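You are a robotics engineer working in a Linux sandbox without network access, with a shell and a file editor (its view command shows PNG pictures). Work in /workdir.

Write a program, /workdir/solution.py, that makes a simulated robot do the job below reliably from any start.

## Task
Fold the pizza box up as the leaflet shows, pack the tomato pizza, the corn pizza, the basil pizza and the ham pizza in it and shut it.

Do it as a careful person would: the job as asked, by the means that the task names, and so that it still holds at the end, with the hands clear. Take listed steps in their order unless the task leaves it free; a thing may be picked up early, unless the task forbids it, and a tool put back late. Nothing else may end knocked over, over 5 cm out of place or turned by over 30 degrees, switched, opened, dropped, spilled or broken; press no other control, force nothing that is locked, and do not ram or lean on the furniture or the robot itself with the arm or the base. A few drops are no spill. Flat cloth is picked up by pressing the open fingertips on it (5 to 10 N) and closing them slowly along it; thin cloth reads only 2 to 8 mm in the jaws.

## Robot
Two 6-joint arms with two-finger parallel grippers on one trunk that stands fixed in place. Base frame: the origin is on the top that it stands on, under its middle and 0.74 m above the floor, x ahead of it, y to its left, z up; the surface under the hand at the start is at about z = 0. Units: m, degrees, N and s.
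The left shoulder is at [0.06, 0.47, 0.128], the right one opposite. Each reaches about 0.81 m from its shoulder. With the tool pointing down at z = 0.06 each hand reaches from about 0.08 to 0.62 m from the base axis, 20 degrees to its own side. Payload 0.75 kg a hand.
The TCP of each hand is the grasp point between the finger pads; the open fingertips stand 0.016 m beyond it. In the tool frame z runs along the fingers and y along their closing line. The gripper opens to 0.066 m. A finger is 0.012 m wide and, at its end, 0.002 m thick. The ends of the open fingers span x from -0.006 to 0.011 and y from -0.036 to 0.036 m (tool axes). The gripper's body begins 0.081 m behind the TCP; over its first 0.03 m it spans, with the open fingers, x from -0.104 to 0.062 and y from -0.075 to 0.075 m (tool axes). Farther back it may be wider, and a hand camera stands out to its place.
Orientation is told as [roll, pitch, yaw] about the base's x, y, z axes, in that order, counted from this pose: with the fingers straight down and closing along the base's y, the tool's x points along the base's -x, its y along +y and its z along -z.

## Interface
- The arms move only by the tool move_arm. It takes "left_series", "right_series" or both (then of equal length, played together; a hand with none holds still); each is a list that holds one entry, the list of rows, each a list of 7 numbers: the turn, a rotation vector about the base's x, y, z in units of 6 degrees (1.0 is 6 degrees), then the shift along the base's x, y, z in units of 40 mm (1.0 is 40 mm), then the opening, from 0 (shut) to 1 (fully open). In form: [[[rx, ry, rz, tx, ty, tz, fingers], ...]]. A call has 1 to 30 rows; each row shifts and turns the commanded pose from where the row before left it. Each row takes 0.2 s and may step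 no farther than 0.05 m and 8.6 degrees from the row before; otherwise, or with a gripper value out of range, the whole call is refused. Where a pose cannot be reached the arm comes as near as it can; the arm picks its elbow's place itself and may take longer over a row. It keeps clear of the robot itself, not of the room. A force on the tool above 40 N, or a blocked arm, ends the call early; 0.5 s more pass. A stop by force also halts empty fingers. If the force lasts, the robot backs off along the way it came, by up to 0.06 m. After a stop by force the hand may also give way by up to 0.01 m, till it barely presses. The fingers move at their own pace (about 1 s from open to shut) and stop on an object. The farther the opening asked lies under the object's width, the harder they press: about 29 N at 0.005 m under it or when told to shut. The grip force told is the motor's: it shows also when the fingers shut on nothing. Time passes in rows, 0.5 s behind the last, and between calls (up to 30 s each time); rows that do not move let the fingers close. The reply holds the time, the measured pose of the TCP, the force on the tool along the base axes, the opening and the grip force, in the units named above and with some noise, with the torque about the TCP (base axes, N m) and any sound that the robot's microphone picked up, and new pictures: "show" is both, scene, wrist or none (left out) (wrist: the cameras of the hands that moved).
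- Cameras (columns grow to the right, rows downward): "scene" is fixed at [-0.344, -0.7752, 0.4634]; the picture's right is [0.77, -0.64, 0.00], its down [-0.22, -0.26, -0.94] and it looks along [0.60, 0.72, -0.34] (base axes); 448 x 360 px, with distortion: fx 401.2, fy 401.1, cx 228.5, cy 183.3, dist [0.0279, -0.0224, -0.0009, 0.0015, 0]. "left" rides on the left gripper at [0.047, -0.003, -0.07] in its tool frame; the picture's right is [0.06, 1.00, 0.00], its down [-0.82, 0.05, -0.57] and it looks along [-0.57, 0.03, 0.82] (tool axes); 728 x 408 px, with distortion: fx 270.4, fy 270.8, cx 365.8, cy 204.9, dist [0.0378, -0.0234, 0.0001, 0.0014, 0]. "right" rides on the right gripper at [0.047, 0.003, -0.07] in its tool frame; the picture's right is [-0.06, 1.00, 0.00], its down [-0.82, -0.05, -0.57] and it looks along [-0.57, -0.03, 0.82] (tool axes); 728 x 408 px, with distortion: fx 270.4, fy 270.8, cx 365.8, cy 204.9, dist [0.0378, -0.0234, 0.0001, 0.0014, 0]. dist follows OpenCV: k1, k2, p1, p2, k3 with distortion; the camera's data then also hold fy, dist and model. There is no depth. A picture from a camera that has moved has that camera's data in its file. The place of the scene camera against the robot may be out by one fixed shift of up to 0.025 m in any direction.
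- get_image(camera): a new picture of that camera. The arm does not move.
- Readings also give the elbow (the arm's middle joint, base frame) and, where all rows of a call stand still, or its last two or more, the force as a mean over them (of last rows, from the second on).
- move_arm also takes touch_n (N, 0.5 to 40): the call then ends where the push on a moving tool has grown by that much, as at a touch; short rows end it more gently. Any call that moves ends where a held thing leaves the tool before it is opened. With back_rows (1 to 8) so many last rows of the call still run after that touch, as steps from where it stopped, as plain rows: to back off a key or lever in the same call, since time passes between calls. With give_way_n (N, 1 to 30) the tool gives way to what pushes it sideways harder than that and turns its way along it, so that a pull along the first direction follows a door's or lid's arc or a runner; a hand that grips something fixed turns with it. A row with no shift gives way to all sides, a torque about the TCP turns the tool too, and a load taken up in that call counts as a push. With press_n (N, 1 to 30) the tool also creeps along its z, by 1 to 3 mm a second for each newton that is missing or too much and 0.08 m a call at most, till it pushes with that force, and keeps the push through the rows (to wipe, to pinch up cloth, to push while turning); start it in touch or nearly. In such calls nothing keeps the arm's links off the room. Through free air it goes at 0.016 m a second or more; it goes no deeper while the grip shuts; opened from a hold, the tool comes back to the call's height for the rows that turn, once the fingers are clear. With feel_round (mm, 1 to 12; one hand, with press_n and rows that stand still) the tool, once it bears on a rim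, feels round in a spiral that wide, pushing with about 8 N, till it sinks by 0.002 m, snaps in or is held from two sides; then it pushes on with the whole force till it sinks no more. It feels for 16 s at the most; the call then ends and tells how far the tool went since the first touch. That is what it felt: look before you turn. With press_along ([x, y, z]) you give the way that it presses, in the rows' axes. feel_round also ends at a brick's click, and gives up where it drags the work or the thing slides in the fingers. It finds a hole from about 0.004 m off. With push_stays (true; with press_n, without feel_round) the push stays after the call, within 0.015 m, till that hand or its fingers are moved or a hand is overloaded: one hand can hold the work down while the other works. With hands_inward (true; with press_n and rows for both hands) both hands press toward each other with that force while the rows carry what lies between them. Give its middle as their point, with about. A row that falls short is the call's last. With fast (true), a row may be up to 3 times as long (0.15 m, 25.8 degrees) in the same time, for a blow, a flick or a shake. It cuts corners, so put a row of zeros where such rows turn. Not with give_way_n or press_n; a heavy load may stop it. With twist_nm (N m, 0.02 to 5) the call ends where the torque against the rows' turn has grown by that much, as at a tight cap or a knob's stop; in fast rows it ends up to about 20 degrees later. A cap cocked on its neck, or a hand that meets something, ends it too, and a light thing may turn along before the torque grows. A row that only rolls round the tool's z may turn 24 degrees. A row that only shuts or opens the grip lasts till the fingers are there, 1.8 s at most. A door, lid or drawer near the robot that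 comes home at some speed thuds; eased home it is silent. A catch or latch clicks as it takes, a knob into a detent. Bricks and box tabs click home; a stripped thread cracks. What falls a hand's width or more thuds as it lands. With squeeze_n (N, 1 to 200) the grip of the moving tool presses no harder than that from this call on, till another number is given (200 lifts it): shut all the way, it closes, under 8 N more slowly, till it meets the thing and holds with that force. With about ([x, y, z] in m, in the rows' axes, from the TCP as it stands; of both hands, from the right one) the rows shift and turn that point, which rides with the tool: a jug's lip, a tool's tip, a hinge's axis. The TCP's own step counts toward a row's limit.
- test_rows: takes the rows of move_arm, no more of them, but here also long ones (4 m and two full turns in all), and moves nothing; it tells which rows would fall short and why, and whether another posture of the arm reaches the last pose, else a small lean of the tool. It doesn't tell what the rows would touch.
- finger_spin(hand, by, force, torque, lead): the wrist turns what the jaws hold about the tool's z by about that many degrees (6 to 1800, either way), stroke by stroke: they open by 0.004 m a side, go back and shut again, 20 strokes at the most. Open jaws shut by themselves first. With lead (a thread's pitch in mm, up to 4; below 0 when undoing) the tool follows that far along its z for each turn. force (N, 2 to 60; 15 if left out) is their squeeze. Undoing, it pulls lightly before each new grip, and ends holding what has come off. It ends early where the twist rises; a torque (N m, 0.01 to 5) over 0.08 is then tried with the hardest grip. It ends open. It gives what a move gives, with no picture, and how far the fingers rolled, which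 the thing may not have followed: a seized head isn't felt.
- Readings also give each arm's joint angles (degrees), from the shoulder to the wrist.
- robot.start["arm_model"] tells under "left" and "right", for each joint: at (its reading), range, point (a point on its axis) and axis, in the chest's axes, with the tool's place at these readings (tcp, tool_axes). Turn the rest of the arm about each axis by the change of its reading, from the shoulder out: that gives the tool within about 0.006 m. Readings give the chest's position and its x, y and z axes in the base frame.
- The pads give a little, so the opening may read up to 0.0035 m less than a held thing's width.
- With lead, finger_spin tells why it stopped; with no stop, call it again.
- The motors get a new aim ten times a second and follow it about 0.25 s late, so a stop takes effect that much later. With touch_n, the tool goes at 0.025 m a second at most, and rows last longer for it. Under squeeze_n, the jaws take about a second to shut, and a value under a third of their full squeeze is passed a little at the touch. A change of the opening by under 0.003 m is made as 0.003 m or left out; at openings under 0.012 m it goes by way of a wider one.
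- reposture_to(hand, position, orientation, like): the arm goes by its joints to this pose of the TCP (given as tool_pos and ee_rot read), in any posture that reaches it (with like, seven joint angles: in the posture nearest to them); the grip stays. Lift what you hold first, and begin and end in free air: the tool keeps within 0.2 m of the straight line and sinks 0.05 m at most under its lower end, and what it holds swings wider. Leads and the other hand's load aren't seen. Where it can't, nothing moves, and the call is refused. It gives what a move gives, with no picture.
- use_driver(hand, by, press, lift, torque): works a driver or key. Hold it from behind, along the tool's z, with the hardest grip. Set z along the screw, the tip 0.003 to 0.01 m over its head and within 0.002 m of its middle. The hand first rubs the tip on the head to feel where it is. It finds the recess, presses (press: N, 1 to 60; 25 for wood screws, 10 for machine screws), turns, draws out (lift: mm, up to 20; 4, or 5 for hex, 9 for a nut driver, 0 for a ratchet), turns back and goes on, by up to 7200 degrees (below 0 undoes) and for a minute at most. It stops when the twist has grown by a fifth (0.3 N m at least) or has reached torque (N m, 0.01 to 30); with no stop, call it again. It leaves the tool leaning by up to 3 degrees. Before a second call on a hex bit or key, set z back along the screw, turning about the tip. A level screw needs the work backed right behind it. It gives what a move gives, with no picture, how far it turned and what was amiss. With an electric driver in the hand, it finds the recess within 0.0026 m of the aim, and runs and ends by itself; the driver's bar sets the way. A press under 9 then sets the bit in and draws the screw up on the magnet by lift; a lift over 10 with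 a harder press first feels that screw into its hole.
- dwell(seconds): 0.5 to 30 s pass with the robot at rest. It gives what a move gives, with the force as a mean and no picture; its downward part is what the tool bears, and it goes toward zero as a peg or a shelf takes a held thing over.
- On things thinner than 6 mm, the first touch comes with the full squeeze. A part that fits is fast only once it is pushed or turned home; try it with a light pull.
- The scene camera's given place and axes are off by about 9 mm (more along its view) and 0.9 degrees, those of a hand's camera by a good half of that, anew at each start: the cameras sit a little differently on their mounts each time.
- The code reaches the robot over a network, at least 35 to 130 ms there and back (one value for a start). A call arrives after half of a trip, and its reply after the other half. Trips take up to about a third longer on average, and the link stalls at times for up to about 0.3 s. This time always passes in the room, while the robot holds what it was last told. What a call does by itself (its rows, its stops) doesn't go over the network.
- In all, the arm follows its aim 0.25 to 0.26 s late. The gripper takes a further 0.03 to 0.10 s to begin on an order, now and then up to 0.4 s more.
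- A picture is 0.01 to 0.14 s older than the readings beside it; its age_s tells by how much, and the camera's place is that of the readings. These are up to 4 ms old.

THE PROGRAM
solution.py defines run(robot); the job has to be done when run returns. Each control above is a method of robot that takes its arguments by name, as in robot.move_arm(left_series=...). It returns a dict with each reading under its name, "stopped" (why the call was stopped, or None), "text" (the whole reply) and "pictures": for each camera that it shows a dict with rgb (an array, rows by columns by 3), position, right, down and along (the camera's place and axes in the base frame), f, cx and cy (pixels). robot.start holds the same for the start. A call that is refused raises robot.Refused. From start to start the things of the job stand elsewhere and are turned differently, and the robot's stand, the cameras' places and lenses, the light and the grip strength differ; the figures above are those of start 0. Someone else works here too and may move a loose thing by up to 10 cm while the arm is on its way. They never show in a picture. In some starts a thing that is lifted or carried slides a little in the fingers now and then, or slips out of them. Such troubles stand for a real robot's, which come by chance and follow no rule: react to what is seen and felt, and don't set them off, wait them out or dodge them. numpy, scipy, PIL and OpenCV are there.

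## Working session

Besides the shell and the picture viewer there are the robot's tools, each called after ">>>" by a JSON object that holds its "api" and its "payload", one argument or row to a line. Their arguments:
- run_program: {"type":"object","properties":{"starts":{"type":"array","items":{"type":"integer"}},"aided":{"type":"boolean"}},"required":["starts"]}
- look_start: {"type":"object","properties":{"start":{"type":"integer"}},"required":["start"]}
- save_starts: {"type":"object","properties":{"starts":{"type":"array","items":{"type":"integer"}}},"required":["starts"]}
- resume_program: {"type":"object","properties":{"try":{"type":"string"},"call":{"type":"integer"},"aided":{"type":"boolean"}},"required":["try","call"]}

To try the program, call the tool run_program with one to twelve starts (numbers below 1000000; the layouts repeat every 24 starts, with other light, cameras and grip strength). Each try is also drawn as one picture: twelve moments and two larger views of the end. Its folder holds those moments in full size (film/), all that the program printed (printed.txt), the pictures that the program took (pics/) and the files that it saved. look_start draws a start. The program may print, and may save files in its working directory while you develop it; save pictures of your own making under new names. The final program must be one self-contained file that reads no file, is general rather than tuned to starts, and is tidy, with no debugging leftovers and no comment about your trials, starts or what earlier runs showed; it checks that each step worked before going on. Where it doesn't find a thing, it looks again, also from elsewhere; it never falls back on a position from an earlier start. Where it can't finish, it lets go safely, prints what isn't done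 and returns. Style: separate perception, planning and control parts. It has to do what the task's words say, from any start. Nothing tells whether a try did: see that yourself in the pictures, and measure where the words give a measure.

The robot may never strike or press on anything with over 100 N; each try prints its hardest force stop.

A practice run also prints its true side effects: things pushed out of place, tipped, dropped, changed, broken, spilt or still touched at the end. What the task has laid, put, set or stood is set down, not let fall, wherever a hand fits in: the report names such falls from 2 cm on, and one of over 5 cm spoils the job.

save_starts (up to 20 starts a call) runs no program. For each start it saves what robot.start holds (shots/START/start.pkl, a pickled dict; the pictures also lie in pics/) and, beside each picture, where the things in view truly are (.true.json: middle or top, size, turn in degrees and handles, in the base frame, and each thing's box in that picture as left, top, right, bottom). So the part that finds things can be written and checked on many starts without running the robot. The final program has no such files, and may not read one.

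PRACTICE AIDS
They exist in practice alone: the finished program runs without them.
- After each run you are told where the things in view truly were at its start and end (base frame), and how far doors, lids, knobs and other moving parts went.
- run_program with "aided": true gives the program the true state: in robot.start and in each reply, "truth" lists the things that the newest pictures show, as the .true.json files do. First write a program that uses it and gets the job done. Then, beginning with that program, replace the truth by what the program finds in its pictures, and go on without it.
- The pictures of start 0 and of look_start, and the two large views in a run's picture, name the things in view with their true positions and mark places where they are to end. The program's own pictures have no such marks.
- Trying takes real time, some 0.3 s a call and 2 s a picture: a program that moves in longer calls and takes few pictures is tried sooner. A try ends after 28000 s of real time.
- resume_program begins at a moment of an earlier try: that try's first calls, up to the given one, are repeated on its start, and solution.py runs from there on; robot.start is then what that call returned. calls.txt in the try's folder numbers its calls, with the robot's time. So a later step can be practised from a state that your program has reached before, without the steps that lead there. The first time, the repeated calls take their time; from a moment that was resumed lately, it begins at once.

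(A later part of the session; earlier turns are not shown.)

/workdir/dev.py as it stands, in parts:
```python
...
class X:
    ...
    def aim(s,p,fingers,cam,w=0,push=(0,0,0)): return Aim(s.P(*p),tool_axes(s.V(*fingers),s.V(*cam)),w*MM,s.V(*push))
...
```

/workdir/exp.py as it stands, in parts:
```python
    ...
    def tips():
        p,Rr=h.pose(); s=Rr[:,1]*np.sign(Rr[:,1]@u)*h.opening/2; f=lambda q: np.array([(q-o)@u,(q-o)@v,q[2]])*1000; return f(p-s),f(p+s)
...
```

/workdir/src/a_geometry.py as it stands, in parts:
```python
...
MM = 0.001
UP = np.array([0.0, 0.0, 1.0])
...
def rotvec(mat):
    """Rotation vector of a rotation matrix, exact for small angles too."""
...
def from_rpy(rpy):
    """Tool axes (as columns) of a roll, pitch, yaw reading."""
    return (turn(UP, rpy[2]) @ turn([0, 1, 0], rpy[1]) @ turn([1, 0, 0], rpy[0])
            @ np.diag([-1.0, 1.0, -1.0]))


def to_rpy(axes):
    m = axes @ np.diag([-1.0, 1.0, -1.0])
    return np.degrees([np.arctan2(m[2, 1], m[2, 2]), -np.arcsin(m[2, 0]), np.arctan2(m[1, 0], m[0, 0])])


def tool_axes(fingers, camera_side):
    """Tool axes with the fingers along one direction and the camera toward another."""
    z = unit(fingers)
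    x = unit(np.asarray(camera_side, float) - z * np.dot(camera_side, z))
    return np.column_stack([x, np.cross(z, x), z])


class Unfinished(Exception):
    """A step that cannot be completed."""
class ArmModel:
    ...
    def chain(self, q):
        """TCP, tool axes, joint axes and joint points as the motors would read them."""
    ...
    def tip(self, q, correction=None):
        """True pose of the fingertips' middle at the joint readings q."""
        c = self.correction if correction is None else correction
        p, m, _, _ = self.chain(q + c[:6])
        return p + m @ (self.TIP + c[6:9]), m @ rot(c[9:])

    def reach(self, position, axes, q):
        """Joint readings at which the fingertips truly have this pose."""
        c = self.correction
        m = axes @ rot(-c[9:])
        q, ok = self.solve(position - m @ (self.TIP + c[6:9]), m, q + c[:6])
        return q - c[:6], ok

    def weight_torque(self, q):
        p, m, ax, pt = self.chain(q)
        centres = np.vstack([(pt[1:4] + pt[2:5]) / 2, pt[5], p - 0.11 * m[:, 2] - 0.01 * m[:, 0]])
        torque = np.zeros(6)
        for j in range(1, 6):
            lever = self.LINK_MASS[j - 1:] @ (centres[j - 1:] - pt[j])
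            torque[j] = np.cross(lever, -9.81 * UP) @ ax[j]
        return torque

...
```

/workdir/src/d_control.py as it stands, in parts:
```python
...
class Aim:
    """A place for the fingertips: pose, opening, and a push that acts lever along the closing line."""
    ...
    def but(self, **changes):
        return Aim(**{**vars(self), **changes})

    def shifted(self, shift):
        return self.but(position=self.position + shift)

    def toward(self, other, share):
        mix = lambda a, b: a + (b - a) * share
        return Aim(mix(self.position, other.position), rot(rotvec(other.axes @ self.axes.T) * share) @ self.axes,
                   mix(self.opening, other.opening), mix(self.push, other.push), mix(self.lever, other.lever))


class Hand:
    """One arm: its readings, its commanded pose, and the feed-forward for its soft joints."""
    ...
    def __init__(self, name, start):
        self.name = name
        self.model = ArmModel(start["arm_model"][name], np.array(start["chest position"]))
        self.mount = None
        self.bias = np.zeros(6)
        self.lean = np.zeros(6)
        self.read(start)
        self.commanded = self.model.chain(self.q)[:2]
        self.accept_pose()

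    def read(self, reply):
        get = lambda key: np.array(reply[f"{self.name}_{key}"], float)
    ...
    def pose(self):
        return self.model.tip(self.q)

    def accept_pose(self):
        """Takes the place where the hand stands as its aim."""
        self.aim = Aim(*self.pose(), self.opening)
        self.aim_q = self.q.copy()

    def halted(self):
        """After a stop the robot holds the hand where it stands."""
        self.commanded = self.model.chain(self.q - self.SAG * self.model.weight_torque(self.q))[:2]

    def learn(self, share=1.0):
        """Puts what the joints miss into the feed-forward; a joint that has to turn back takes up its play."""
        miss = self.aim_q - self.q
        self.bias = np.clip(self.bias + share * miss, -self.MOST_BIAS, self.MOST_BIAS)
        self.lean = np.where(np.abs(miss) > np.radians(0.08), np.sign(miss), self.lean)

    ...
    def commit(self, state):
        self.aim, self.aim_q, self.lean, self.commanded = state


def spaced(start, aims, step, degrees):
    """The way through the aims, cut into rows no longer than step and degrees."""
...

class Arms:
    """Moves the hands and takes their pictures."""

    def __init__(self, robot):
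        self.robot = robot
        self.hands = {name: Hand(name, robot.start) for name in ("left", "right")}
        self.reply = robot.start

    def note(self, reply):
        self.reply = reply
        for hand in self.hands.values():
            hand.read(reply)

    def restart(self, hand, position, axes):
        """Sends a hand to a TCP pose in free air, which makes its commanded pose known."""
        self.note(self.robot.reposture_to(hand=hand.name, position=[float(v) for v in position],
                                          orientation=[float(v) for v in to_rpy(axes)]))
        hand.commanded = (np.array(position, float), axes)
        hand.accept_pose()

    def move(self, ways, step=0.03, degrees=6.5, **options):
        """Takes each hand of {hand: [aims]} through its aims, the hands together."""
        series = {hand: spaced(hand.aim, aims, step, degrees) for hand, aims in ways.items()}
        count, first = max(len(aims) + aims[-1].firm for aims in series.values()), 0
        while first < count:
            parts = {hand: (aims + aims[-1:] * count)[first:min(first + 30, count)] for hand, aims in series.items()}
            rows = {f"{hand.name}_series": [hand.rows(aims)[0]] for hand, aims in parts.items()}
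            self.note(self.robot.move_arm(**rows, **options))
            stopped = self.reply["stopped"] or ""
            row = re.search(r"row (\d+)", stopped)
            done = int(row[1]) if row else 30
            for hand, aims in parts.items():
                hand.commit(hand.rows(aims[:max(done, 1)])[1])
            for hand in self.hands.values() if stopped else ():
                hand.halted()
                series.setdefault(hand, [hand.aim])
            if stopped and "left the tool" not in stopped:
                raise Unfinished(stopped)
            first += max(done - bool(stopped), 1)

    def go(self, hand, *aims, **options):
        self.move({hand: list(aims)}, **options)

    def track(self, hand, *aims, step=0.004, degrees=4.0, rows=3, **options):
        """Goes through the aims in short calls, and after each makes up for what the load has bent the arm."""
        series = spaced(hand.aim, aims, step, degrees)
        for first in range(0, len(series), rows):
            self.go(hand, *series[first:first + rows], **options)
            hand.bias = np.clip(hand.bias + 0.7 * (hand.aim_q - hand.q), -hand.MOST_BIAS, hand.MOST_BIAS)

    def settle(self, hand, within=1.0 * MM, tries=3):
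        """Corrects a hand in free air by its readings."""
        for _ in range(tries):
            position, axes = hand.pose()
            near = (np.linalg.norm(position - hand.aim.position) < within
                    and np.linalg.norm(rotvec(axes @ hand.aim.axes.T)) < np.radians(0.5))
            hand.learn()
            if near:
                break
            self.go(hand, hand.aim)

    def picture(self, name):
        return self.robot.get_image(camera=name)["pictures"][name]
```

```bash
cd /workdir; mkdir -p old; cp -r src dev.py exp.py old/; python3 - <<'E'
s=open('src/a_geometry.py').read()
s=s.replace('''    def weight_torque(self, q):''','''    def posture(self, position, axes):
        """Joint readings for a pose of the fingertips, with the elbow up and the wrist not flipped."""
        heading = np.arctan2(*(position - 0.2 * axes[:, 2] - self.shoulder)[1::-1])
        for roll in (0, 2, -2):
            q, ok = self.reach(position, axes, np.array([heading, -0.1, 1.8, 0, 1.3, roll]))
            if ok and q[4] > 0:
                return q
        raise Unfinished(f"no posture reaches {position.round(3)}")

    def weight_torque(self, q):''')
open('src/a_geometry.py','w').write(s)
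s=open('src/d_control.py').read()
i=s.index('class Arms:')
s=s[:i].replace('''        self.commanded = self.model.chain(self.q)[:2]
        self.accept_pose()
''','''        self.commanded = self.model.chain(self.q)[:2]
        self.was_halted = True
        self.accept_pose()
''').replace('''    def halted(self):
        """After a stop the robot holds the hand where it stands."""
''','''    def tips(self, toward):
        """The two fingertips, the one that lies toward this direction last."""
        position, axes = self.pose()
        half = axes[:, 1] * np.sign(axes[:, 1] @ toward) * self.opening / 2
        return position - half, position + half

    def miss(self):
        return self.pose()[0] - self.aim.position

    def recalibrated(self):
        """Restates the aim after the arm's corrections have changed."""
        position, axes = self.model.tip(self.aim_q)
        self.aim = self.aim.but(position=position, axes=axes)

    def halted(self):
        """After a stop the robot holds the hand where it stands."""
        self.was_halted = True
''')
s+='''class Arms:
    """Moves the hands and takes their pictures."""

    def __init__(self, robot):
        self.robot = robot
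        self.hands = {name: Hand(name, robot.start) for name in ("left", "right")}
        self.clicks = 0

    def call(self, control, **arguments):
        """Calls a control of the robot and takes in its readings."""
        try:
            reply = getattr(self.robot, control)(**arguments)
        except self.robot.Refused as refusal:
            raise Unfinished(f"{control} was refused: {refusal}") from refusal
        for hand in self.hands.values():
            hand.read(reply)
        self.clicks += reply["text"].count("click")
        return reply

    def restart(self, hand):
        """Commands a hand in free air to where it stands, which makes its commanded pose known."""
        position, axes = hand.model.chain(hand.q)[:2]
        self.call("reposture_to", hand=hand.name, position=[float(v) for v in position],
                  orientation=[float(v) for v in to_rpy(axes)],
                  like=[float(v) for v in np.insert(np.degrees(hand.q), 2, 0)])
        hand.commanded, hand.was_halted = (position, axes), False
        hand.bias[:] = 0
        hand.accept_pose()

    def move(self, ways, step=0.03, degrees=6.5, **options):
        """Takes each hand of {hand: [aims]} through its aims, the hands together."""
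        series = {hand: spaced(hand.aim, aims, step, degrees) for hand, aims in ways.items()}
        count, first = max(len(aims) + aims[-1].firm for aims in series.values()), 0
        while first < count:
            parts = {hand: (aims + aims[-1:] * count)[first:min(first + 30, count)] for hand, aims in series.items()}
            rows = {f"{hand.name}_series": [hand.rows(aims)[0]] for hand, aims in parts.items()}
            stopped = self.call("move_arm", **rows, **options)["stopped"] or ""
            row = re.search(r"row (\\d+)", stopped)
            done = int(row[1]) if row else 30
            for hand, aims in parts.items():
                hand.commit(hand.rows(aims[:max(done, 1)])[1])
            for hand in self.hands.values() if stopped else ():
                hand.halted()
                series.setdefault(hand, [hand.aim])
            if stopped and "left the tool" not in stopped:
                raise Unfinished(stopped)
            first += max(done - bool(stopped), 1)

    def go(self, hand, *aims, **options):
        self.move({hand: list(aims)}, **options)

    def travel(self, hand, goal, height):
        """Takes a hand through free air: up to this height, across with the wrist unwinding, and down."""
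        raised = lambda aim: aim.but(push=(0, 0, 0)).shifted(UP * max(0, height - aim.position[2]))
        if hand.was_halted:
            self.go(hand, raised(hand.aim))
            self.restart(hand)
        start, end = raised(hand.aim), raised(goal)
        first, last = hand.model.reach(start.position, start.axes, hand.aim_q)[0], hand.model.posture(end.position, end.axes)
        count = int(np.ceil(np.abs(last - first).max() / np.radians(20)))
        across = [start.toward(end, share).but(axes=hand.model.tip(first + (last - first) * share)[1])
                  for share in np.linspace(0, 1, count + 1)[1:-1]]
        self.go(hand, start, *across, end, goal)

    def settle(self, hand, within=1.0 * MM, tries=3):
        """Corrects a hand in free air by its readings."""
        for _ in range(tries):
            turned = np.linalg.norm(rotvec(hand.pose()[1] @ hand.aim.axes.T))
            near = np.linalg.norm(hand.miss()) < within and turned < np.radians(0.5)
            hand.learn()
            if near:
                break
            self.go(hand, hand.aim)

    def dwell(self, seconds):
        self.call("dwell", seconds=seconds)

    def picture(self, name):
        return self.call("get_image", camera=name)["pictures"][name]
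'''
open('src/d_control.py','w').write(s)
E
cat > solution.py <<'E'
import sys; sys.path.insert(0,'/workdir')
from dev import *
def run(robot):
    A=Arms(robot); out={'truth':robot.start.get('truth'),'shots':[]}
    def shot(h,tag):
        r=A.call('get_image',camera=h.name); out['shots'].append((tag,pickle.dumps(h),r['pictures'][h.name],r.get('truth')))
    for h in A.hands.values():
        sg=1 if h.name=='left' else -1; home=Aim([.2,.26*sg,.2],from_rpy([0,20,-65*sg]),.033)
        A.travel(h,home,.2); A.go(h,home); shot(h,'half'); A.go(h,home.but(opening=.066)); A.go(h,h.aim); shot(h,'open')
    for h in A.hands.values():
        sg=1 if h.name=='left' else -1
        A.travel(h,Aim([.14,.3*sg,.17],tool_axes([0,.15*sg,-1],[0,sg,0]),.066),.17); shot(h,'board')
        A.travel(h,Aim([.19,.17*sg,.13],tool_axes([0,0,-1],[0,sg,0]),.066),.17); shot(h,'box')
        A.travel(h,Aim([.24,.36*sg,.25],tool_axes([0,0,-1],[-.3,sg,0]),.066),.17)
    pickle.dump(out,open('data.pkl','wb'))
E
```

```text
(no output)
```

>>> {"api": "run_program", "payload": {
  "starts": [25,26,30,32,34,40,41,44],
  "aided": true
}}

```text
start 25: the program crashed; ended at 6 s after 5 calls; force stops 0; side effects: none; picture: runs/080_start25/film.png
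truly, at the start (base frame, m): pizza box middle [0.183, -0.065, 0.002], turned 169.0 degrees; tomato pizza middle [0.103, 0.207, 0.021], turned 97.0 degrees; pizza box inside top [0.182, -0.067, 0.003], turned 169.0 degrees; corn pizza middle [0.096, 0.3, 0.021], turned -180.0 degrees; basil pizza middle [-0.007, 0.292, 0.021], turned -84.0 degrees; ham pizza middle [0.0, 0.199, 0.021], turned 1.0 degrees; pizza box left front ear middle [0.315, 0.029, 0.002], turned to -0.0 degrees (shut 90.0, open 0.0); pizza box left side middle [0.292, -0.086, 0.002], turned to 0.0 degrees (shut 90.0, open 0.0); pizza box front wall middle [0.205, 0.05, 0.002], turned to -0.0 degrees (shut 90.0, open 0.0); pizza box wall top middle [0.21, 0.078, 0.002], turned to -0.0 degrees (shut 90.0, open 0.0); pizza box inner wall middle [0.216, 0.105, 0.002], turned to 0.0 degrees (shut 90.0, open 0.0); pizza box left back ear middle [0.27, -0.2, 0.002], turned to 0.0 degrees (shut 90.0, open 0.0); pizza box right front ear middle [0.096, 0.072, 0.002], turned to -0.0 degrees (shut 90.0, open 0.0); pizza box right side middle [0.073, -0.043, 0.002], turned to 0.0 degrees (shut 90.0, open 0.0); pizza box back wall middle [0.16, -0.179, 0.002], turned to -0.0 degrees (shut 90.0, open 0.0); pizza box right back ear middle [0.051, -0.158, 0.002], turned to 0.0 degrees (shut 90.0, open 0.0)
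truly, at the end (base frame, m): pizza box middle [0.183, -0.065, 0.002], turned 169.0 degrees; tomato pizza middle [0.103, 0.207, 0.021], turned 97.0 degrees; pizza box inside top [0.182, -0.067, 0.003], turned 169.0 degrees; corn pizza middle [0.096, 0.3, 0.021], turned -180.0 degrees; basil pizza middle [-0.007, 0.292, 0.021], turned -84.0 degrees; ham pizza middle [0.0, 0.199, 0.021], turned 1.0 degrees; pizza box left front ear middle [0.315, 0.029, 0.002], turned to -0.0 degrees (shut 90.0, open 0.0); pizza box left side middle [0.292, -0.086, 0.002], turned to 0.0 degrees (shut 90.0, open 0.0); pizza box front wall middle [0.205, 0.05, 0.002], turned to -0.0 degrees (shut 90.0, open 0.0); pizza box wall top middle [0.21, 0.078, 0.002], turned to -0.0 degrees (shut 90.0, open 0.0); pizza box inner wall middle [0.216, 0.105, 0.002], turned to 0.0 degrees (shut 90.0, open 0.0); wooden serving board middle [0.048, 0.25, 0.006], turned 94.0 degrees; pizza box left back ear middle [0.27, -0.2, 0.002], turned to 0.0 degrees (shut 90.0, open 0.0); pizza box right front ear middle [0.096, 0.072, 0.002], turned to -0.0 degrees (shut 90.0, open 0.0); pizza box right side middle [0.073, -0.043, 0.002], turned to 0.0 degrees (shut 90.0, open 0.0); pizza box back wall middle [0.16, -0.179, 0.002], turned to -0.0 degrees (shut 90.0, open 0.0)
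truly, parts that move: pizza box left front ear turns from 90 (shut) to 0 (open) degrees: -0 at the start, -0 to -0 on the way, -0 at the end; pizza box left side turns from 90 (shut) to 0 (open) degrees: 0 at the start, 0 to 0 on the way, 0 at the end; pizza box front wall turns from 90 (shut) to 0 (open) degrees: -0 at the start, -0 to -0 on the way, -0 at the end; pizza box wall top turns from 90 (shut) to 0 (open) degrees: -0 at the start, -0 to -0 on the way, -0 at the end; pizza box inner wall turns from 90 (shut) to 0 (open) degrees: 0 at the start, 0 to 0 on the way, 0 at the end; pizza box left back ear turns from 90 (shut) to 0 (open) degrees: 0 at the start, 0 to 0 on the way, 0 at the end; pizza box right front ear turns from 90 (shut) to 0 (open) degrees: -0 at the start, -0 to -0 on the way, -0 at the end; pizza box right side turns from 90 (shut) to 0 (open) degrees: 0 at the start, 0 to 0 on the way, 0 at the end
Traceback (most recent call last):
  File "solution.py", line 9, in run
    A.travel(h,home,.2); A.go(h,home); shot(h,'half'); A.go(h,home.but(opening=.066)); A.go(h,h.aim); shot(h,'open')
                                       ~~~~^^^^^^^^^^
  File "solution.py", line 6, in shot
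    r=A.call('get_image',camera=h.name); out['shots'].append((tag,pickle.dumps(h),r['pictures'][h.name],r.get('truth')))
  File "/workdir/src/d_control.py", line 152, in call
    hand.read(reply)
    ~~~~~~~~~^^^^^^^
  File "/workdir/src/d_control.py", line 53, in read
    coarse = np.radians(get("joint angles"))[ArmModel.JOINTS]
                        ~~~^^^^^^^^^^^^^^^^
  File "/workdir/src/d_control.py", line 52, in <lambda>
    get = lambda key: np.array(reply[f"{self.name}_{key}"], float)
                               ~~~~~^^^^^^^^^^^^^^^^^^^^^^
KeyError: 'left_joint angles'

start 26: the program crashed; ended at 6 s after 5 calls; force stops 0; side effects: none; picture: runs/080_start26/film.png
truly, at the start (base frame, m): pizza box middle [0.205, -0.076, 0.002], turned -174.0 degrees; tomato pizza middle [0.135, 0.206, 0.021], turned 120.0 degrees; pizza box inside top [0.205, -0.078, 0.003], turned -174.0 degrees; corn pizza middle [0.092, 0.29, 0.021], turned -157.0 degrees; basil pizza middle [0.0, 0.242, 0.021], turned -61.0 degrees; ham pizza middle [0.042, 0.159, 0.021], turned 24.0 degrees; pizza box left front ear middle [0.304, 0.052, 0.002], turned to -0.0 degrees (shut 90.0, open 0.0); pizza box left side middle [0.316, -0.065, 0.002], turned to 0.0 degrees (shut 90.0, open 0.0); pizza box front wall middle [0.193, 0.04, 0.002], turned to -0.0 degrees (shut 90.0, open 0.0); pizza box wall top middle [0.19, 0.068, 0.002], turned to -0.0 degrees (shut 90.0, open 0.0); pizza box inner wall middle [0.187, 0.096, 0.002], turned to 0.0 degrees (shut 90.0, open 0.0); pizza box left back ear middle [0.328, -0.18, 0.002], turned to 0.0 degrees (shut 90.0, open 0.0); pizza box back wall middle [0.217, -0.192, 0.002], turned to -0.0 degrees (shut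 90.0, open 0.0); pizza box right front ear middle [0.082, 0.029, 0.002], turned to -0.0 degrees (shut 90.0, open 0.0); pizza box right side middle [0.094, -0.088, 0.002], turned to 0.0 degrees (shut 90.0, open 0.0); pizza box right back ear middle [0.106, -0.203, 0.002], turned to 0.0 degrees (shut 90.0, open 0.0)
truly, at the end (base frame, m): pizza box middle [0.205, -0.076, 0.002], turned -174.0 degrees; tomato pizza middle [0.135, 0.206, 0.021], turned 120.0 degrees; pizza box inside top [0.205, -0.078, 0.003], turned -174.0 degrees; corn pizza middle [0.092, 0.29, 0.021], turned -157.0 degrees; basil pizza middle [0.0, 0.242, 0.021], turned -61.0 degrees; ham pizza middle [0.042, 0.159, 0.021], turned 24.0 degrees; pizza box left front ear middle [0.304, 0.052, 0.002], turned to -0.0 degrees (shut 90.0, open 0.0); pizza box left side middle [0.316, -0.065, 0.002], turned to 0.0 degrees (shut 90.0, open 0.0); pizza box front wall middle [0.193, 0.04, 0.002], turned to -0.0 degrees (shut 90.0, open 0.0); pizza box wall top middle [0.19, 0.068, 0.002], turned to -0.0 degrees (shut 90.0, open 0.0); pizza box inner wall middle [0.187, 0.096, 0.002], turned to 0.0 degrees (shut 90.0, open 0.0); wooden serving board middle [0.067, 0.224, 0.006], turned 117.0 degrees; pizza box left back ear middle [0.328, -0.18, 0.002], turned to 0.0 degrees (shut 90.0, open 0.0); pizza box back wall middle [0.217, -0.192, 0.002], turned to -0.0 degrees (shut 90.0, open 0.0); pizza box right front ear middle [0.082, 0.029, 0.002], turned to -0.0 degrees (shut 90.0, open 0.0); pizza box right side middle [0.094, -0.088, 0.002], turned to 0.0 degrees (shut 90.0, open 0.0)
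truly, parts that move: pizza box left front ear turns from 90 (shut) to 0 (open) degrees: -0 at the start, -0 to -0 on the way, -0 at the end; pizza box left side turns from 90 (shut) to 0 (open) degrees: 0 at the start, 0 to 0 on the way, 0 at the end; pizza box front wall turns from 90 (shut) to 0 (open) degrees: -0 at the start, -0 to -0 on the way, -0 at the end; pizza box wall top turns from 90 (shut) to 0 (open) degrees: -0 at the start, -0 to -0 on the way, -0 at the end; pizza box inner wall turns from 90 (shut) to 0 (open) degrees: 0 at the start, 0 to 0 on the way, 0 at the end; pizza box left back ear turns from 90 (shut) to 0 (open) degrees: 0 at the start, 0 to 0 on the way, 0 at the end; pizza box back wall turns from 90 (shut) to 0 (open) degrees: -0 at the start, -0 to -0 on the way, -0 at the end; pizza box right front ear turns from 90 (shut) to 0 (open) degrees: -0 at the start, -0 to -0 on the way, -0 at the end
Traceback (most recent call last):
  File "solution.py", line 9, in run
    A.travel(h,home,.2); A.go(h,home); shot(h,'half'); A.go(h,home.but(opening=.066)); A.go(h,h.aim); shot(h,'open')
                                       ~~~~^^^^^^^^^^
  File "solution.py", line 6, in shot
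    r=A.call('get_image',camera=h.name); out['shots'].append((tag,pickle.dumps(h),r['pictures'][h.name],r.get('truth')))
  File "/workdir/src/d_control.py", line 152, in call
    hand.read(reply)
    ~~~~~~~~~^^^^^^^
  File "/workdir/src/d_control.py", line 53, in read
    coarse = np.radians(get("joint angles"))[ArmModel.JOINTS]
                        ~~~^^^^^^^^^^^^^^^^
  File "/workdir/src/d_control.py", line 52, in <lambda>
    get = lambda key: np.array(reply[f"{self.name}_{key}"], float)
                               ~~~~~^^^^^^^^^^^^^^^^^^^^^^
KeyError: 'left_joint angles'

start 30: the program crashed; ended at 6 s after 5 calls; force stops 0; side effects: none; picture: runs/080_start30/film.png
truly, at the start (base frame, m): pizza box middle [0.182, -0.094, 0.002], turned 151.0 degrees; tomato pizza middle [0.156, 0.234, 0.021], turned 128.0 degrees; pizza box inside top [0.181, -0.096, 0.003], turned 151.0 degrees; corn pizza middle [0.101, 0.31, 0.021], turned -149.0 degrees; basil pizza middle [0.017, 0.25, 0.021], turned -53.0 degrees; ham pizza middle [0.071, 0.174, 0.021], turned 32.0 degrees; pizza box left lid wing middle [0.16, -0.346, 0.002], turned to 0.0 degrees (shut 90.0, open 0.0); pizza box left back ear middle [0.224, -0.25, 0.002], turned to 0.0 degrees (shut 90.0, open 0.0); pizza box left side middle [0.28, -0.148, 0.002], turned to 0.0 degrees (shut 90.0, open 0.0); pizza box lid middle [0.072, -0.295, 0.002], turned to 0.0 degrees (shut 90.0, open 0.0); pizza box back wall middle [0.126, -0.197, 0.002], turned to -0.0 degrees (shut 90.0, open 0.0); pizza box lid flap middle [0.021, -0.389, 0.002], turned to 0.0 degrees (shut 90.0, open 0.0); wooden serving board middle [0.086, 0.242, 0.006], turned 125.0 degrees
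truly, at the end (base frame, m): pizza box middle [0.182, -0.094, 0.002], turned 151.0 degrees; tomato pizza middle [0.156, 0.234, 0.021], turned 128.0 degrees; pizza box inside top [0.181, -0.096, 0.003], turned 151.0 degrees; corn pizza middle [0.101, 0.31, 0.021], turned -149.0 degrees; basil pizza middle [0.017, 0.25, 0.021], turned -53.0 degrees; ham pizza middle [0.071, 0.174, 0.021], turned 32.0 degrees; wooden serving board middle [0.086, 0.242, 0.006], turned 125.0 degrees; pizza box right front ear middle [0.14, 0.062, 0.002], turned to -0.0 degrees (shut 90.0, open 0.0); pizza box inner wall middle [0.265, 0.057, 0.002], turned to 0.0 degrees (shut 90.0, open 0.0); pizza box wall top middle [0.251, 0.033, 0.002], turned to -0.0 degrees (shut 90.0, open 0.0); pizza box front wall middle [0.238, 0.008, 0.002], turned to -0.0 degrees (shut 90.0, open 0.0); pizza box left lid wing middle [0.16, -0.346, 0.002], turned to 0.0 degrees (shut 90.0, open 0.0); pizza box left back ear middle [0.224, -0.25, 0.002], turned to 0.0 degrees (shut 90.0, open 0.0); pizza box right side middle [0.084, -0.041, 0.002], turned to 0.0 degrees (shut 90.0, open 0.0); pizza box left front ear middle [0.336, -0.045, 0.002], turned to -0.0 degrees (shut 90.0, open 0.0); pizza box left side middle [0.28, -0.148, 0.002], turned to 0.0 degrees (shut 90.0, open 0.0)
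truly, parts that move: pizza box left lid wing turns from 90 (shut) to 0 (open) degrees: 0 at the start, 0 to 0 on the way, 0 at the end; pizza box left back ear turns from 90 (shut) to 0 (open) degrees: 0 at the start, 0 to 0 on the way, 0 at the end; pizza box left side turns from 90 (shut) to 0 (open) degrees: 0 at the start, 0 to 0 on the way, 0 at the end; pizza box lid turns from 90 (shut) to 0 (open) degrees: 0 at the start, 0 to 0 on the way, 0 at the end; pizza box back wall turns from 90 (shut) to 0 (open) degrees: -0 at the start, -0 to -0 on the way, -0 at the end; pizza box lid flap turns from 90 (shut) to 0 (open) degrees: 0 at the start, 0 to 0 on the way, 0 at the end; pizza box right front ear turns from 90 (shut) to 0 (open) degrees: -0 at the start, -0 to -0 on the way, -0 at the end; pizza box inner wall turns from 90 (shut) to 0 (open) degrees: 0 at the start, 0 to 0 on the way, 0 at the end
Traceback (most recent call last):
  File "solution.py", line 9, in run
    A.travel(h,home,.2); A.go(h,home); shot(h,'half'); A.go(h,home.but(opening=.066)); A.go(h,h.aim); shot(h,'open')
                                       ~~~~^^^^^^^^^^
  File "solution.py", line 6, in shot
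    r=A.call('get_image',camera=h.name); out['shots'].append((tag,pickle.dumps(h),r['pictures'][h.name],r.get('truth')))
  File "/workdir/src/d_control.py", line 152, in call
    hand.read(reply)
    ~~~~~~~~~^^^^^^^
  File "/workdir/src/d_control.py", line 53, in read
    coarse = np.radians(get("joint angles"))[ArmModel.JOINTS]
                        ~~~^^^^^^^^^^^^^^^^
  File "/workdir/src/d_control.py", line 52, in <lambda>
    get = lambda key: np.array(reply[f"{self.name}_{key}"], float)
                               ~~~~~^^^^^^^^^^^^^^^^^^^^^^
KeyError: 'left_joint angles'

start 32: the program crashed; ended at 6 s after 5 calls; force stops 0; side effects: none; picture: runs/080_start32/film.png
truly, at the start (base frame, m): pizza box middle [0.188, -0.023, 0.002], turned -176.0 degrees; tomato pizza middle [0.212, 0.225, 0.021], turned 90.0 degrees; pizza box inside top [0.188, -0.025, 0.003], turned -176.0 degrees; corn pizza middle [0.216, 0.319, 0.021], turned 173.0 degrees; basil pizza middle [0.112, 0.324, 0.021], turned -91.0 degrees; ham pizza middle [0.108, 0.23, 0.021], turned -6.0 degrees; pizza box lid flap middle [0.212, -0.358, 0.002], turned to 0.0 degrees (shut 90.0, open 0.0); pizza box left lid wing middle [0.306, -0.247, 0.002], turned to 0.0 degrees (shut 90.0, open 0.0); pizza box lid middle [0.204, -0.251, 0.002], turned to 0.0 degrees (shut 90.0, open 0.0); wooden serving board middle [0.162, 0.275, 0.006], turned 87.0 degrees; pizza box left back ear middle [0.307, -0.131, 0.002], turned to 0.0 degrees (shut 90.0, open 0.0); pizza box right lid wing middle [0.103, -0.262, 0.002], turned to 0.0 degrees (shut 90.0, open 0.0); pizza box back wall middle [0.196, -0.14, 0.002], turned to -0.0 degrees (shut 90.0, open 0.0); pizza box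 inner wall middle [0.175, 0.149, 0.002], turned to 0.0 degrees (shut 90.0, open 0.0)
truly, at the end (base frame, m): pizza box middle [0.188, -0.023, 0.002], turned -176.0 degrees; tomato pizza middle [0.212, 0.225, 0.021], turned 90.0 degrees; pizza box inside top [0.188, -0.025, 0.003], turned -176.0 degrees; corn pizza middle [0.216, 0.319, 0.021], turned 173.0 degrees; basil pizza middle [0.112, 0.324, 0.021], turned -91.0 degrees; ham pizza middle [0.108, 0.23, 0.021], turned -6.0 degrees; wooden serving board middle [0.162, 0.275, 0.006], turned 87.0 degrees; pizza box inner wall middle [0.175, 0.149, 0.002], turned to 0.0 degrees (shut 90.0, open 0.0); pizza box wall top middle [0.177, 0.121, 0.002], turned to -0.0 degrees (shut 90.0, open 0.0); pizza box front wall middle [0.179, 0.093, 0.002], turned to -0.0 degrees (shut 90.0, open 0.0); pizza box left front ear middle [0.29, 0.102, 0.002], turned to -0.0 degrees (shut 90.0, open 0.0); pizza box lid flap middle [0.212, -0.358, 0.002], turned to 0.0 degrees (shut 90.0, open 0.0); pizza box right front ear middle [0.068, 0.086, 0.002], turned to -0.0 degrees (shut 90.0, open 0.0); pizza box left lid wing middle [0.306, -0.247, 0.002], turned to 0.0 degrees (shut 90.0, open 0.0); pizza box left side middle [0.299, -0.015, 0.002], turned to 0.0 degrees (shut 90.0, open 0.0); pizza box lid middle [0.204, -0.251, 0.002], turned to 0.0 degrees (shut 90.0, open 0.0)
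truly, parts that move: pizza box lid flap turns from 90 (shut) to 0 (open) degrees: 0 at the start, 0 to 0 on the way, 0 at the end; pizza box left lid wing turns from 90 (shut) to 0 (open) degrees: 0 at the start, 0 to 0 on the way, 0 at the end; pizza box lid turns from 90 (shut) to 0 (open) degrees: 0 at the start, 0 to 0 on the way, 0 at the end; pizza box left back ear turns from 90 (shut) to 0 (open) degrees: 0 at the start, 0 to 0 on the way, 0 at the end; pizza box right lid wing turns from 90 (shut) to 0 (open) degrees: 0 at the start, 0 to 0 on the way, 0 at the end; pizza box back wall turns from 90 (shut) to 0 (open) degrees: -0 at the start, -0 to -0 on the way, -0 at the end; pizza box inner wall turns from 90 (shut) to 0 (open) degrees: 0 at the start, 0 to 0 on the way, 0 at the end; pizza box wall top turns from 90 (shut) to 0 (open) degrees: -0 at the start, -0 to -0 on the way, -0 at the end
Traceback (most recent call last):
  File "solution.py", line 9, in run
    A.travel(h,home,.2); A.go(h,home); shot(h,'half'); A.go(h,home.but(opening=.066)); A.go(h,h.aim); shot(h,'open')
                                       ~~~~^^^^^^^^^^
  File "solution.py", line 6, in shot
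    r=A.call('get_image',camera=h.name); out['shots'].append((tag,pickle.dumps(h),r['pictures'][h.name],r.get('truth')))
  File "/workdir/src/d_control.py", line 152, in call
    hand.read(reply)
    ~~~~~~~~~^^^^^^^
  File "/workdir/src/d_control.py", line 53, in read
    coarse = np.radians(get("joint angles"))[ArmModel.JOINTS]
                        ~~~^^^^^^^^^^^^^^^^
  File "/workdir/src/d_control.py", line 52, in <lambda>
    get = lambda key: np.array(reply[f"{self.name}_{key}"], float)
                               ~~~~~^^^^^^^^^^^^^^^^^^^^^^
KeyError: 'left_joint angles'

start 34: the program crashed; ended at 6 s after 5 calls; force stops 0; side effects: none; picture: runs/080_start34/film.png
truly, at the start (base frame, m): pizza box middle [0.209, -0.129, 0.002], turned 164.0 degrees; tomato pizza middle [0.251, 0.177, 0.021], turned 72.0 degrees; pizza box inside top [0.208, -0.131, 0.003], turned 164.0 degrees; corn pizza middle [0.285, 0.265, 0.021], turned 155.0 degrees; basil pizza middle [0.188, 0.303, 0.021], turned -109.0 degrees; ham pizza middle [0.154, 0.215, 0.021], turned -24.0 degrees; pizza box wall top middle [0.249, 0.011, 0.002], turned to -0.0 degrees (shut 90.0, open 0.0); pizza box front wall middle [0.242, -0.017, 0.002], turned to -0.0 degrees (shut 90.0, open 0.0); pizza box inner wall middle [0.257, 0.037, 0.002], turned to 0.0 degrees (shut 90.0, open 0.0); pizza box left front ear middle [0.349, -0.047, 0.002], turned to -0.0 degrees (shut 90.0, open 0.0); pizza box right front ear middle [0.135, 0.015, 0.002], turned to -0.0 degrees (shut 90.0, open 0.0); pizza box left side middle [0.316, -0.16, 0.002], turned to 0.0 degrees (shut 90.0, open 0.0); pizza box right side middle [0.102, -0.098, 0.002], turned to 0.0 degrees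 (shut 90.0, open 0.0); wooden serving board middle [0.219, 0.24, 0.006], turned 69.0 degrees; pizza box back wall middle [0.176, -0.241, 0.002], turned to -0.0 degrees (shut 90.0, open 0.0); pizza box left back ear middle [0.284, -0.272, 0.002], turned to 0.0 degrees (shut 90.0, open 0.0)
truly, at the end (base frame, m): pizza box middle [0.209, -0.129, 0.002], turned 164.0 degrees; tomato pizza middle [0.251, 0.177, 0.021], turned 72.0 degrees; pizza box inside top [0.208, -0.131, 0.003], turned 164.0 degrees; corn pizza middle [0.285, 0.265, 0.021], turned 155.0 degrees; basil pizza middle [0.188, 0.303, 0.021], turned -109.0 degrees; ham pizza middle [0.154, 0.215, 0.021], turned -24.0 degrees; wooden serving board middle [0.219, 0.24, 0.006], turned 69.0 degrees; pizza box wall top middle [0.249, 0.011, 0.002], turned to -0.0 degrees (shut 90.0, open 0.0); pizza box front wall middle [0.242, -0.017, 0.002], turned to -0.0 degrees (shut 90.0, open 0.0); pizza box inner wall middle [0.257, 0.037, 0.002], turned to 0.0 degrees (shut 90.0, open 0.0); pizza box left front ear middle [0.349, -0.047, 0.002], turned to -0.0 degrees (shut 90.0, open 0.0); pizza box right front ear middle [0.135, 0.015, 0.002], turned to -0.0 degrees (shut 90.0, open 0.0); pizza box left side middle [0.316, -0.16, 0.002], turned to 0.0 degrees (shut 90.0, open 0.0); pizza box right side middle [0.102, -0.098, 0.002], turned to 0.0 degrees (shut 90.0, open 0.0); pizza box back wall middle [0.176, -0.241, 0.002], turned to -0.0 degrees (shut 90.0, open 0.0); pizza box left back ear middle [0.284, -0.272, 0.002], turned to 0.0 degrees (shut 90.0, open 0.0)
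truly, parts that move: pizza box wall top turns from 90 (shut) to 0 (open) degrees: -0 at the start, -0 to -0 on the way, -0 at the end; pizza box front wall turns from 90 (shut) to 0 (open) degrees: -0 at the start, -0 to -0 on the way, -0 at the end; pizza box inner wall turns from 90 (shut) to 0 (open) degrees: 0 at the start, 0 to 0 on the way, 0 at the end; pizza box left front ear turns from 90 (shut) to 0 (open) degrees: -0 at the start, -0 to -0 on the way, -0 at the end; pizza box right front ear turns from 90 (shut) to 0 (open) degrees: -0 at the start, -0 to -0 on the way, -0 at the end; pizza box left side turns from 90 (shut) to 0 (open) degrees: 0 at the start, 0 to 0 on the way, 0 at the end; pizza box right side turns from 90 (shut) to 0 (open) degrees: 0 at the start, 0 to 0 on the way, 0 at the end; pizza box back wall turns from 90 (shut) to 0 (open) degrees: -0 at the start, -0 to -0 on the way, -0 at the end
Traceback (most recent call last):
  File "solution.py", line 9, in run
    A.travel(h,home,.2); A.go(h,home); shot(h,'half'); A.go(h,home.but(opening=.066)); A.go(h,h.aim); shot(h,'open')
                                       ~~~~^^^^^^^^^^
  File "solution.py", line 6, in shot
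    r=A.call('get_image',camera=h.name); out['shots'].append((tag,pickle.dumps(h),r['pictures'][h.name],r.get('truth')))
  File "/workdir/src/d_control.py", line 152, in call
    hand.read(reply)
    ~~~~~~~~~^^^^^^^
  File "/workdir/src/d_control.py", line 53, in read
    coarse = np.radians(get("joint angles"))[ArmModel.JOINTS]
                        ~~~^^^^^^^^^^^^^^^^
  File "/workdir/src/d_control.py", line 52, in <lambda>
    get = lambda key: np.array(reply[f"{self.name}_{key}"], float)
                               ~~~~~^^^^^^^^^^^^^^^^^^^^^^
KeyError: 'left_joint angles'

start 40: the program crashed; ended at 6 s after 5 calls; force stops 0; side effects: none; picture: runs/080_start40/film.png
truly, at the start (base frame, m): pizza box middle [0.173, 0.124, 0.002], turned -19.0 degrees; tomato pizza middle [0.069, -0.206, 0.021], turned -72.0 degrees; corn pizza middle [0.093, -0.297, 0.021], turned 11.0 degrees; basil pizza middle [0.194, -0.27, 0.021], turned 107.0 degrees; ham pizza middle [0.17, -0.179, 0.021], turned -168.0 degrees; pizza box lid flap middle [0.284, 0.441, 0.002], turned to 0.0 degrees (shut 90.0, open 0.0); pizza box right lid wing middle [0.345, 0.309, 0.002], turned to 0.0 degrees (shut 90.0, open 0.0); pizza box lid middle [0.248, 0.34, 0.002], turned to 0.0 degrees (shut 90.0, open 0.0); pizza box left lid wing middle [0.153, 0.376, 0.002], turned to 0.0 degrees (shut 90.0, open 0.0); wooden serving board middle [0.132, -0.238, 0.006], turned -75.0 degrees; pizza box right back ear middle [0.317, 0.197, 0.002], turned to 0.0 degrees (shut 90.0, open 0.0); leaflet middle [0.445, 0.125, 0.133], turned -102.0 degrees; pizza box back wall middle [0.212, 0.234, 0.002], turned to -0.0 degrees (shut 90.0, open 0.0); pizza box left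 back ear middle [0.106, 0.271, 0.002], turned to 0.0 degrees (shut 90.0, open 0.0)
truly, at the end (base frame, m): pizza box middle [0.173, 0.124, 0.002], turned -19.0 degrees; tomato pizza middle [0.069, -0.206, 0.021], turned -72.0 degrees; pizza box inside top [0.174, 0.126, 0.003], turned -19.0 degrees; corn pizza middle [0.093, -0.297, 0.021], turned 11.0 degrees; basil pizza middle [0.194, -0.27, 0.021], turned 107.0 degrees; ham pizza middle [0.17, -0.179, 0.021], turned -168.0 degrees; pizza box back wall middle [0.212, 0.234, 0.002], turned to -0.0 degrees (shut 90.0, open 0.0); pizza box lid middle [0.248, 0.34, 0.002], turned to 0.0 degrees (shut 90.0, open 0.0); pizza box left back ear middle [0.106, 0.271, 0.002], turned to 0.0 degrees (shut 90.0, open 0.0); pizza box right back ear middle [0.317, 0.197, 0.002], turned to 0.0 degrees (shut 90.0, open 0.0); pizza box left lid wing middle [0.153, 0.376, 0.002], turned to 0.0 degrees (shut 90.0, open 0.0); pizza box right lid wing middle [0.345, 0.309, 0.002], turned to 0.0 degrees (shut 90.0, open 0.0); pizza box left side middle [0.068, 0.161, 0.002], turned to 0.0 degrees (shut 90.0, open 0.0); pizza box right side middle [0.279, 0.087, 0.002], turned to 0.0 degrees (shut 90.0, open 0.0); pizza box lid flap middle [0.284, 0.441, 0.002], turned to 0.0 degrees (shut 90.0, open 0.0); leaflet middle [0.445, 0.125, 0.133], turned -102.0 degrees
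truly, parts that move: pizza box lid flap turns from 90 (shut) to 0 (open) degrees: 0 at the start, 0 to 0 on the way, 0 at the end; pizza box right lid wing turns from 90 (shut) to 0 (open) degrees: 0 at the start, 0 to 0 on the way, 0 at the end; pizza box lid turns from 90 (shut) to 0 (open) degrees: 0 at the start, 0 to 0 on the way, 0 at the end; pizza box left lid wing turns from 90 (shut) to 0 (open) degrees: 0 at the start, 0 to 0 on the way, 0 at the end; pizza box right back ear turns from 90 (shut) to 0 (open) degrees: 0 at the start, 0 to 0 on the way, 0 at the end; pizza box back wall turns from 90 (shut) to 0 (open) degrees: -0 at the start, -0 to -0 on the way, -0 at the end; pizza box left back ear turns from 90 (shut) to 0 (open) degrees: 0 at the start, 0 to 0 on the way, 0 at the end; pizza box left side turns from 90 (shut) to 0 (open) degrees: 0 at the start, 0 to 0 on the way, 0 at the end
Traceback (most recent call last):
  File "solution.py", line 9, in run
    A.travel(h,home,.2); A.go(h,home); shot(h,'half'); A.go(h,home.but(opening=.066)); A.go(h,h.aim); shot(h,'open')
                                       ~~~~^^^^^^^^^^
  File "solution.py", line 6, in shot
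    r=A.call('get_image',camera=h.name); out['shots'].append((tag,pickle.dumps(h),r['pictures'][h.name],r.get('truth')))
  File "/workdir/src/d_control.py", line 152, in call
    hand.read(reply)
    ~~~~~~~~~^^^^^^^
  File "/workdir/src/d_control.py", line 53, in read
    coarse = np.radians(get("joint angles"))[ArmModel.JOINTS]
                        ~~~^^^^^^^^^^^^^^^^
  File "/workdir/src/d_control.py", line 52, in <lambda>
    get = lambda key: np.array(reply[f"{self.name}_{key}"], float)
                               ~~~~~^^^^^^^^^^^^^^^^^^^^^^
KeyError: 'left_joint angles'

start 41: the program crashed; ended at 2 s after 2 calls; force stops 0; side effects: none; picture: runs/080_start41/film.png
truly, at the start (base frame, m): pizza box middle [0.158, 0.129, 0.002], turned -9.0 degrees; tomato pizza middle [0.147, -0.221, 0.021], turned -63.0 degrees; pizza box inside top [0.159, 0.131, 0.003], turned -9.0 degrees; corn pizza middle [0.185, -0.307, 0.021], turned 20.0 degrees; basil pizza middle [0.28, -0.266, 0.021], turned 116.0 degrees; ham pizza middle [0.243, -0.179, 0.021], turned -159.0 degrees; pizza box right front ear middle [0.251, -0.004, 0.002], turned to -0.0 degrees (shut 90.0, open 0.0); pizza box right side middle [0.269, 0.112, 0.002], turned to 0.0 degrees (shut 90.0, open 0.0); pizza box front wall middle [0.141, 0.013, 0.002], turned to -0.0 degrees (shut 90.0, open 0.0); pizza box wall top middle [0.136, -0.015, 0.002], turned to -0.0 degrees (shut 90.0, open 0.0); pizza box inner wall middle [0.132, -0.042, 0.002], turned to 0.0 degrees (shut 90.0, open 0.0); wooden serving board middle [0.214, -0.243, 0.006], turned -66.0 degrees; pizza box right back ear middle [0.286, 0.227, 0.002], turned to 0.0 degrees (shut 90.0, open 0.0);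 leaflet middle [0.436, 0.24, 0.133], turned -92.0 degrees; pizza box back wall middle [0.176, 0.244, 0.002], turned to -0.0 degrees (shut 90.0, open 0.0); pizza box left side middle [0.048, 0.146, 0.002], turned to 0.0 degrees (shut 90.0, open 0.0)
truly, at the end (base frame, m): pizza box middle [0.158, 0.129, 0.002], turned -9.0 degrees; tomato pizza middle [0.147, -0.221, 0.021], turned -63.0 degrees; pizza box inside top [0.159, 0.131, 0.003], turned -9.0 degrees; corn pizza middle [0.185, -0.307, 0.021], turned 20.0 degrees; basil pizza middle [0.28, -0.266, 0.021], turned 116.0 degrees; ham pizza middle [0.243, -0.179, 0.021], turned -159.0 degrees; pizza box right front ear middle [0.251, -0.004, 0.002], turned to -0.0 degrees (shut 90.0, open 0.0); pizza box right side middle [0.269, 0.112, 0.002], turned to 0.0 degrees (shut 90.0, open 0.0); pizza box front wall middle [0.141, 0.013, 0.002], turned to -0.0 degrees (shut 90.0, open 0.0); pizza box wall top middle [0.136, -0.015, 0.002], turned to -0.0 degrees (shut 90.0, open 0.0); pizza box inner wall middle [0.132, -0.042, 0.002], turned to 0.0 degrees (shut 90.0, open 0.0); wooden serving board middle [0.214, -0.243, 0.006], turned -66.0 degrees; leaflet middle [0.436, 0.24, 0.133], turned -92.0 degrees; pizza box right back ear middle [0.286, 0.227, 0.002], turned to 0.0 degrees (shut 90.0, open 0.0); pizza box back wall middle [0.176, 0.244, 0.002], turned to -0.0 degrees (shut 90.0, open 0.0); pizza box left side middle [0.048, 0.146, 0.002], turned to 0.0 degrees (shut 90.0, open 0.0)
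truly, parts that move: pizza box right front ear turns from 90 (shut) to 0 (open) degrees: -0 at the start, -0 to -0 on the way, -0 at the end; pizza box right side turns from 90 (shut) to 0 (open) degrees: 0 at the start, 0 to 0 on the way, 0 at the end; pizza box front wall turns from 90 (shut) to 0 (open) degrees: -0 at the start, -0 to -0 on the way, -0 at the end; pizza box wall top turns from 90 (shut) to 0 (open) degrees: -0 at the start, -0 to -0 on the way, -0 at the end; pizza box inner wall turns from 90 (shut) to 0 (open) degrees: 0 at the start, 0 to 0 on the way, 0 at the end; pizza box right back ear turns from 90 (shut) to 0 (open) degrees: 0 at the start, 0 to 0 on the way, 0 at the end; pizza box back wall turns from 90 (shut) to 0 (open) degrees: -0 at the start, -0 to -0 on the way, -0 at the end; pizza box left side turns from 90 (shut) to 0 (open) degrees: 0 at the start, 0 to 0 on the way, 0 at the end
Traceback (most recent call last):
  File "solution.py", line 9, in run
    A.travel(h,home,.2); A.go(h,home); shot(h,'half'); A.go(h,home.but(opening=.066)); A.go(h,h.aim); shot(h,'open')
    ~~~~~~~~^^^^^^^^^^^
  File "/workdir/src/d_control.py", line 199, in travel
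    self.go(hand, start, *across, end, goal)
    ~~~~~~~^^^^^^^^^^^^^^^^^^^^^^^^^^^^^^^^^
  File "/workdir/src/d_control.py", line 186, in go
    self.move({hand: list(aims)}, **options)
    ~~~~~~~~~^^^^^^^^^^^^^^^^^^^^^^^^^^^^^^^
  File "/workdir/src/d_control.py", line 172, in move
    rows = {f"{hand.name}_series": [hand.rows(aims)[0]] for hand, aims in parts.items()}
                                    ~~~~~~~~~^^^^^^
  File "/workdir/src/d_control.py", line 106, in rows
    raise Unfinished(f"the {self.name} hand cannot reach {aim.position.round(3)}")
dev.Unfinished: the left hand cannot reach [ 0.3 -0.   0.2]

start 44: the program crashed; ended at 7 s after 5 calls; force stops 0; side effects: none; picture: runs/080_start44/film.png
truly, at the start (base frame, m): pizza box middle [0.255, -0.041, 0.002], turned -172.0 degrees; tomato pizza middle [0.202, 0.202, 0.021], turned 92.0 degrees; pizza box inside top [0.255, -0.043, 0.003], turned -172.0 degrees; corn pizza middle [0.204, 0.296, 0.021], turned 175.0 degrees; basil pizza middle [0.1, 0.298, 0.021], turned -89.0 degrees; ham pizza middle [0.098, 0.204, 0.021], turned -4.0 degrees; pizza box left side middle [0.365, -0.025, 0.002], turned to -0.0 degrees (shut 90.0, open 0.0); pizza box front wall middle [0.238, 0.075, 0.002], turned to -0.0 degrees (shut 90.0, open 0.0); pizza box left front ear middle [0.348, 0.091, 0.002], turned to -0.0 degrees (shut 90.0, open 0.0); pizza box wall top middle [0.234, 0.103, 0.002], turned to -0.0 degrees (shut 90.0, open 0.0); pizza box inner wall middle [0.23, 0.131, 0.002], turned to -0.0 degrees (shut 90.0, open 0.0); pizza box right side middle [0.144, -0.057, 0.002], turned to 0.0 degrees (shut 90.0, open 0.0); pizza box back wall middle [0.271, -0.156, 0.002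], turned to -0.0 degrees (shut 90.0, open 0.0); pizza box left back ear middle [0.381, -0.14, 0.002], turned to 0.0 degrees (shut 90.0, open 0.0); pizza box right front ear middle [0.128, 0.06, 0.002], turned to -0.0 degrees (shut 90.0, open 0.0); pizza box right back ear middle [0.161, -0.172, 0.002], turned to 0.0 degrees (shut 90.0, open 0.0)
truly, at the end (base frame, m): pizza box middle [0.255, -0.041, 0.002], turned -172.0 degrees; tomato pizza middle [0.202, 0.202, 0.021], turned 92.0 degrees; pizza box inside top [0.255, -0.043, 0.003], turned -172.0 degrees; corn pizza middle [0.204, 0.296, 0.021], turned 175.0 degrees; basil pizza middle [0.1, 0.298, 0.021], turned -89.0 degrees; ham pizza middle [0.098, 0.204, 0.021], turned -4.0 degrees; pizza box left side middle [0.365, -0.025, 0.002], turned to -0.0 degrees (shut 90.0, open 0.0); pizza box front wall middle [0.238, 0.075, 0.002], turned to -0.0 degrees (shut 90.0, open 0.0); wooden serving board middle [0.151, 0.25, 0.006], turned 89.0 degrees; pizza box left front ear middle [0.348, 0.091, 0.002], turned to -0.0 degrees (shut 90.0, open 0.0); pizza box wall top middle [0.234, 0.103, 0.002], turned to -0.0 degrees (shut 90.0, open 0.0); pizza box inner wall middle [0.23, 0.131, 0.002], turned to -0.0 degrees (shut 90.0, open 0.0); pizza box right side middle [0.144, -0.057, 0.002], turned to 0.0 degrees (shut 90.0, open 0.0); pizza box back wall middle [0.271, -0.156, 0.002], turned to -0.0 degrees (shut 90.0, open 0.0); pizza box left back ear middle [0.381, -0.14, 0.002], turned to 0.0 degrees (shut 90.0, open 0.0); pizza box right front ear middle [0.128, 0.06, 0.002], turned to -0.0 degrees (shut 90.0, open 0.0)
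truly, parts that move: pizza box left side turns from 90 (shut) to 0 (open) degrees: -0 at the start, -0 to -0 on the way, -0 at the end; pizza box front wall turns from 90 (shut) to 0 (open) degrees: -0 at the start, -0 to -0 on the way, -0 at the end; pizza box left front ear turns from 90 (shut) to 0 (open) degrees: -0 at the start, -0 to -0 on the way, -0 at the end; pizza box wall top turns from 90 (shut) to 0 (open) degrees: -0 at the start, -0 to -0 on the way, -0 at the end; pizza box inner wall turns from 90 (shut) to 0 (open) degrees: -0 at the start, -0 to -0 on the way, -0 at the end; pizza box right side turns from 90 (shut) to 0 (open) degrees: 0 at the start, 0 to 0 on the way, 0 at the end; pizza box back wall turns from 90 (shut) to 0 (open) degrees: -0 at the start, -0 to -0 on the way, -0 at the end; pizza box left back ear turns from 90 (shut) to 0 (open) degrees: 0 at the start, 0 to 0 on the way, 0 at the end
Traceback (most recent call last):
  File "solution.py", line 9, in run
    A.travel(h,home,.2); A.go(h,home); shot(h,'half'); A.go(h,home.but(opening=.066)); A.go(h,h.aim); shot(h,'open')
                                       ~~~~^^^^^^^^^^
  File "solution.py", line 6, in shot
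    r=A.call('get_image',camera=h.name); out['shots'].append((tag,pickle.dumps(h),r['pictures'][h.name],r.get('truth')))
  File "/workdir/src/d_control.py", line 152, in call
    hand.read(reply)
    ~~~~~~~~~^^^^^^^
  File "/workdir/src/d_control.py", line 53, in read
    coarse = np.radians(get("joint angles"))[ArmModel.JOINTS]
                        ~~~^^^^^^^^^^^^^^^^
  File "/workdir/src/d_control.py", line 52, in <lambda>
    get = lambda key: np.array(reply[f"{self.name}_{key}"], float)
                               ~~~~~^^^^^^^^^^^^^^^^^^^^^^
KeyError: 'left_joint angles'
```

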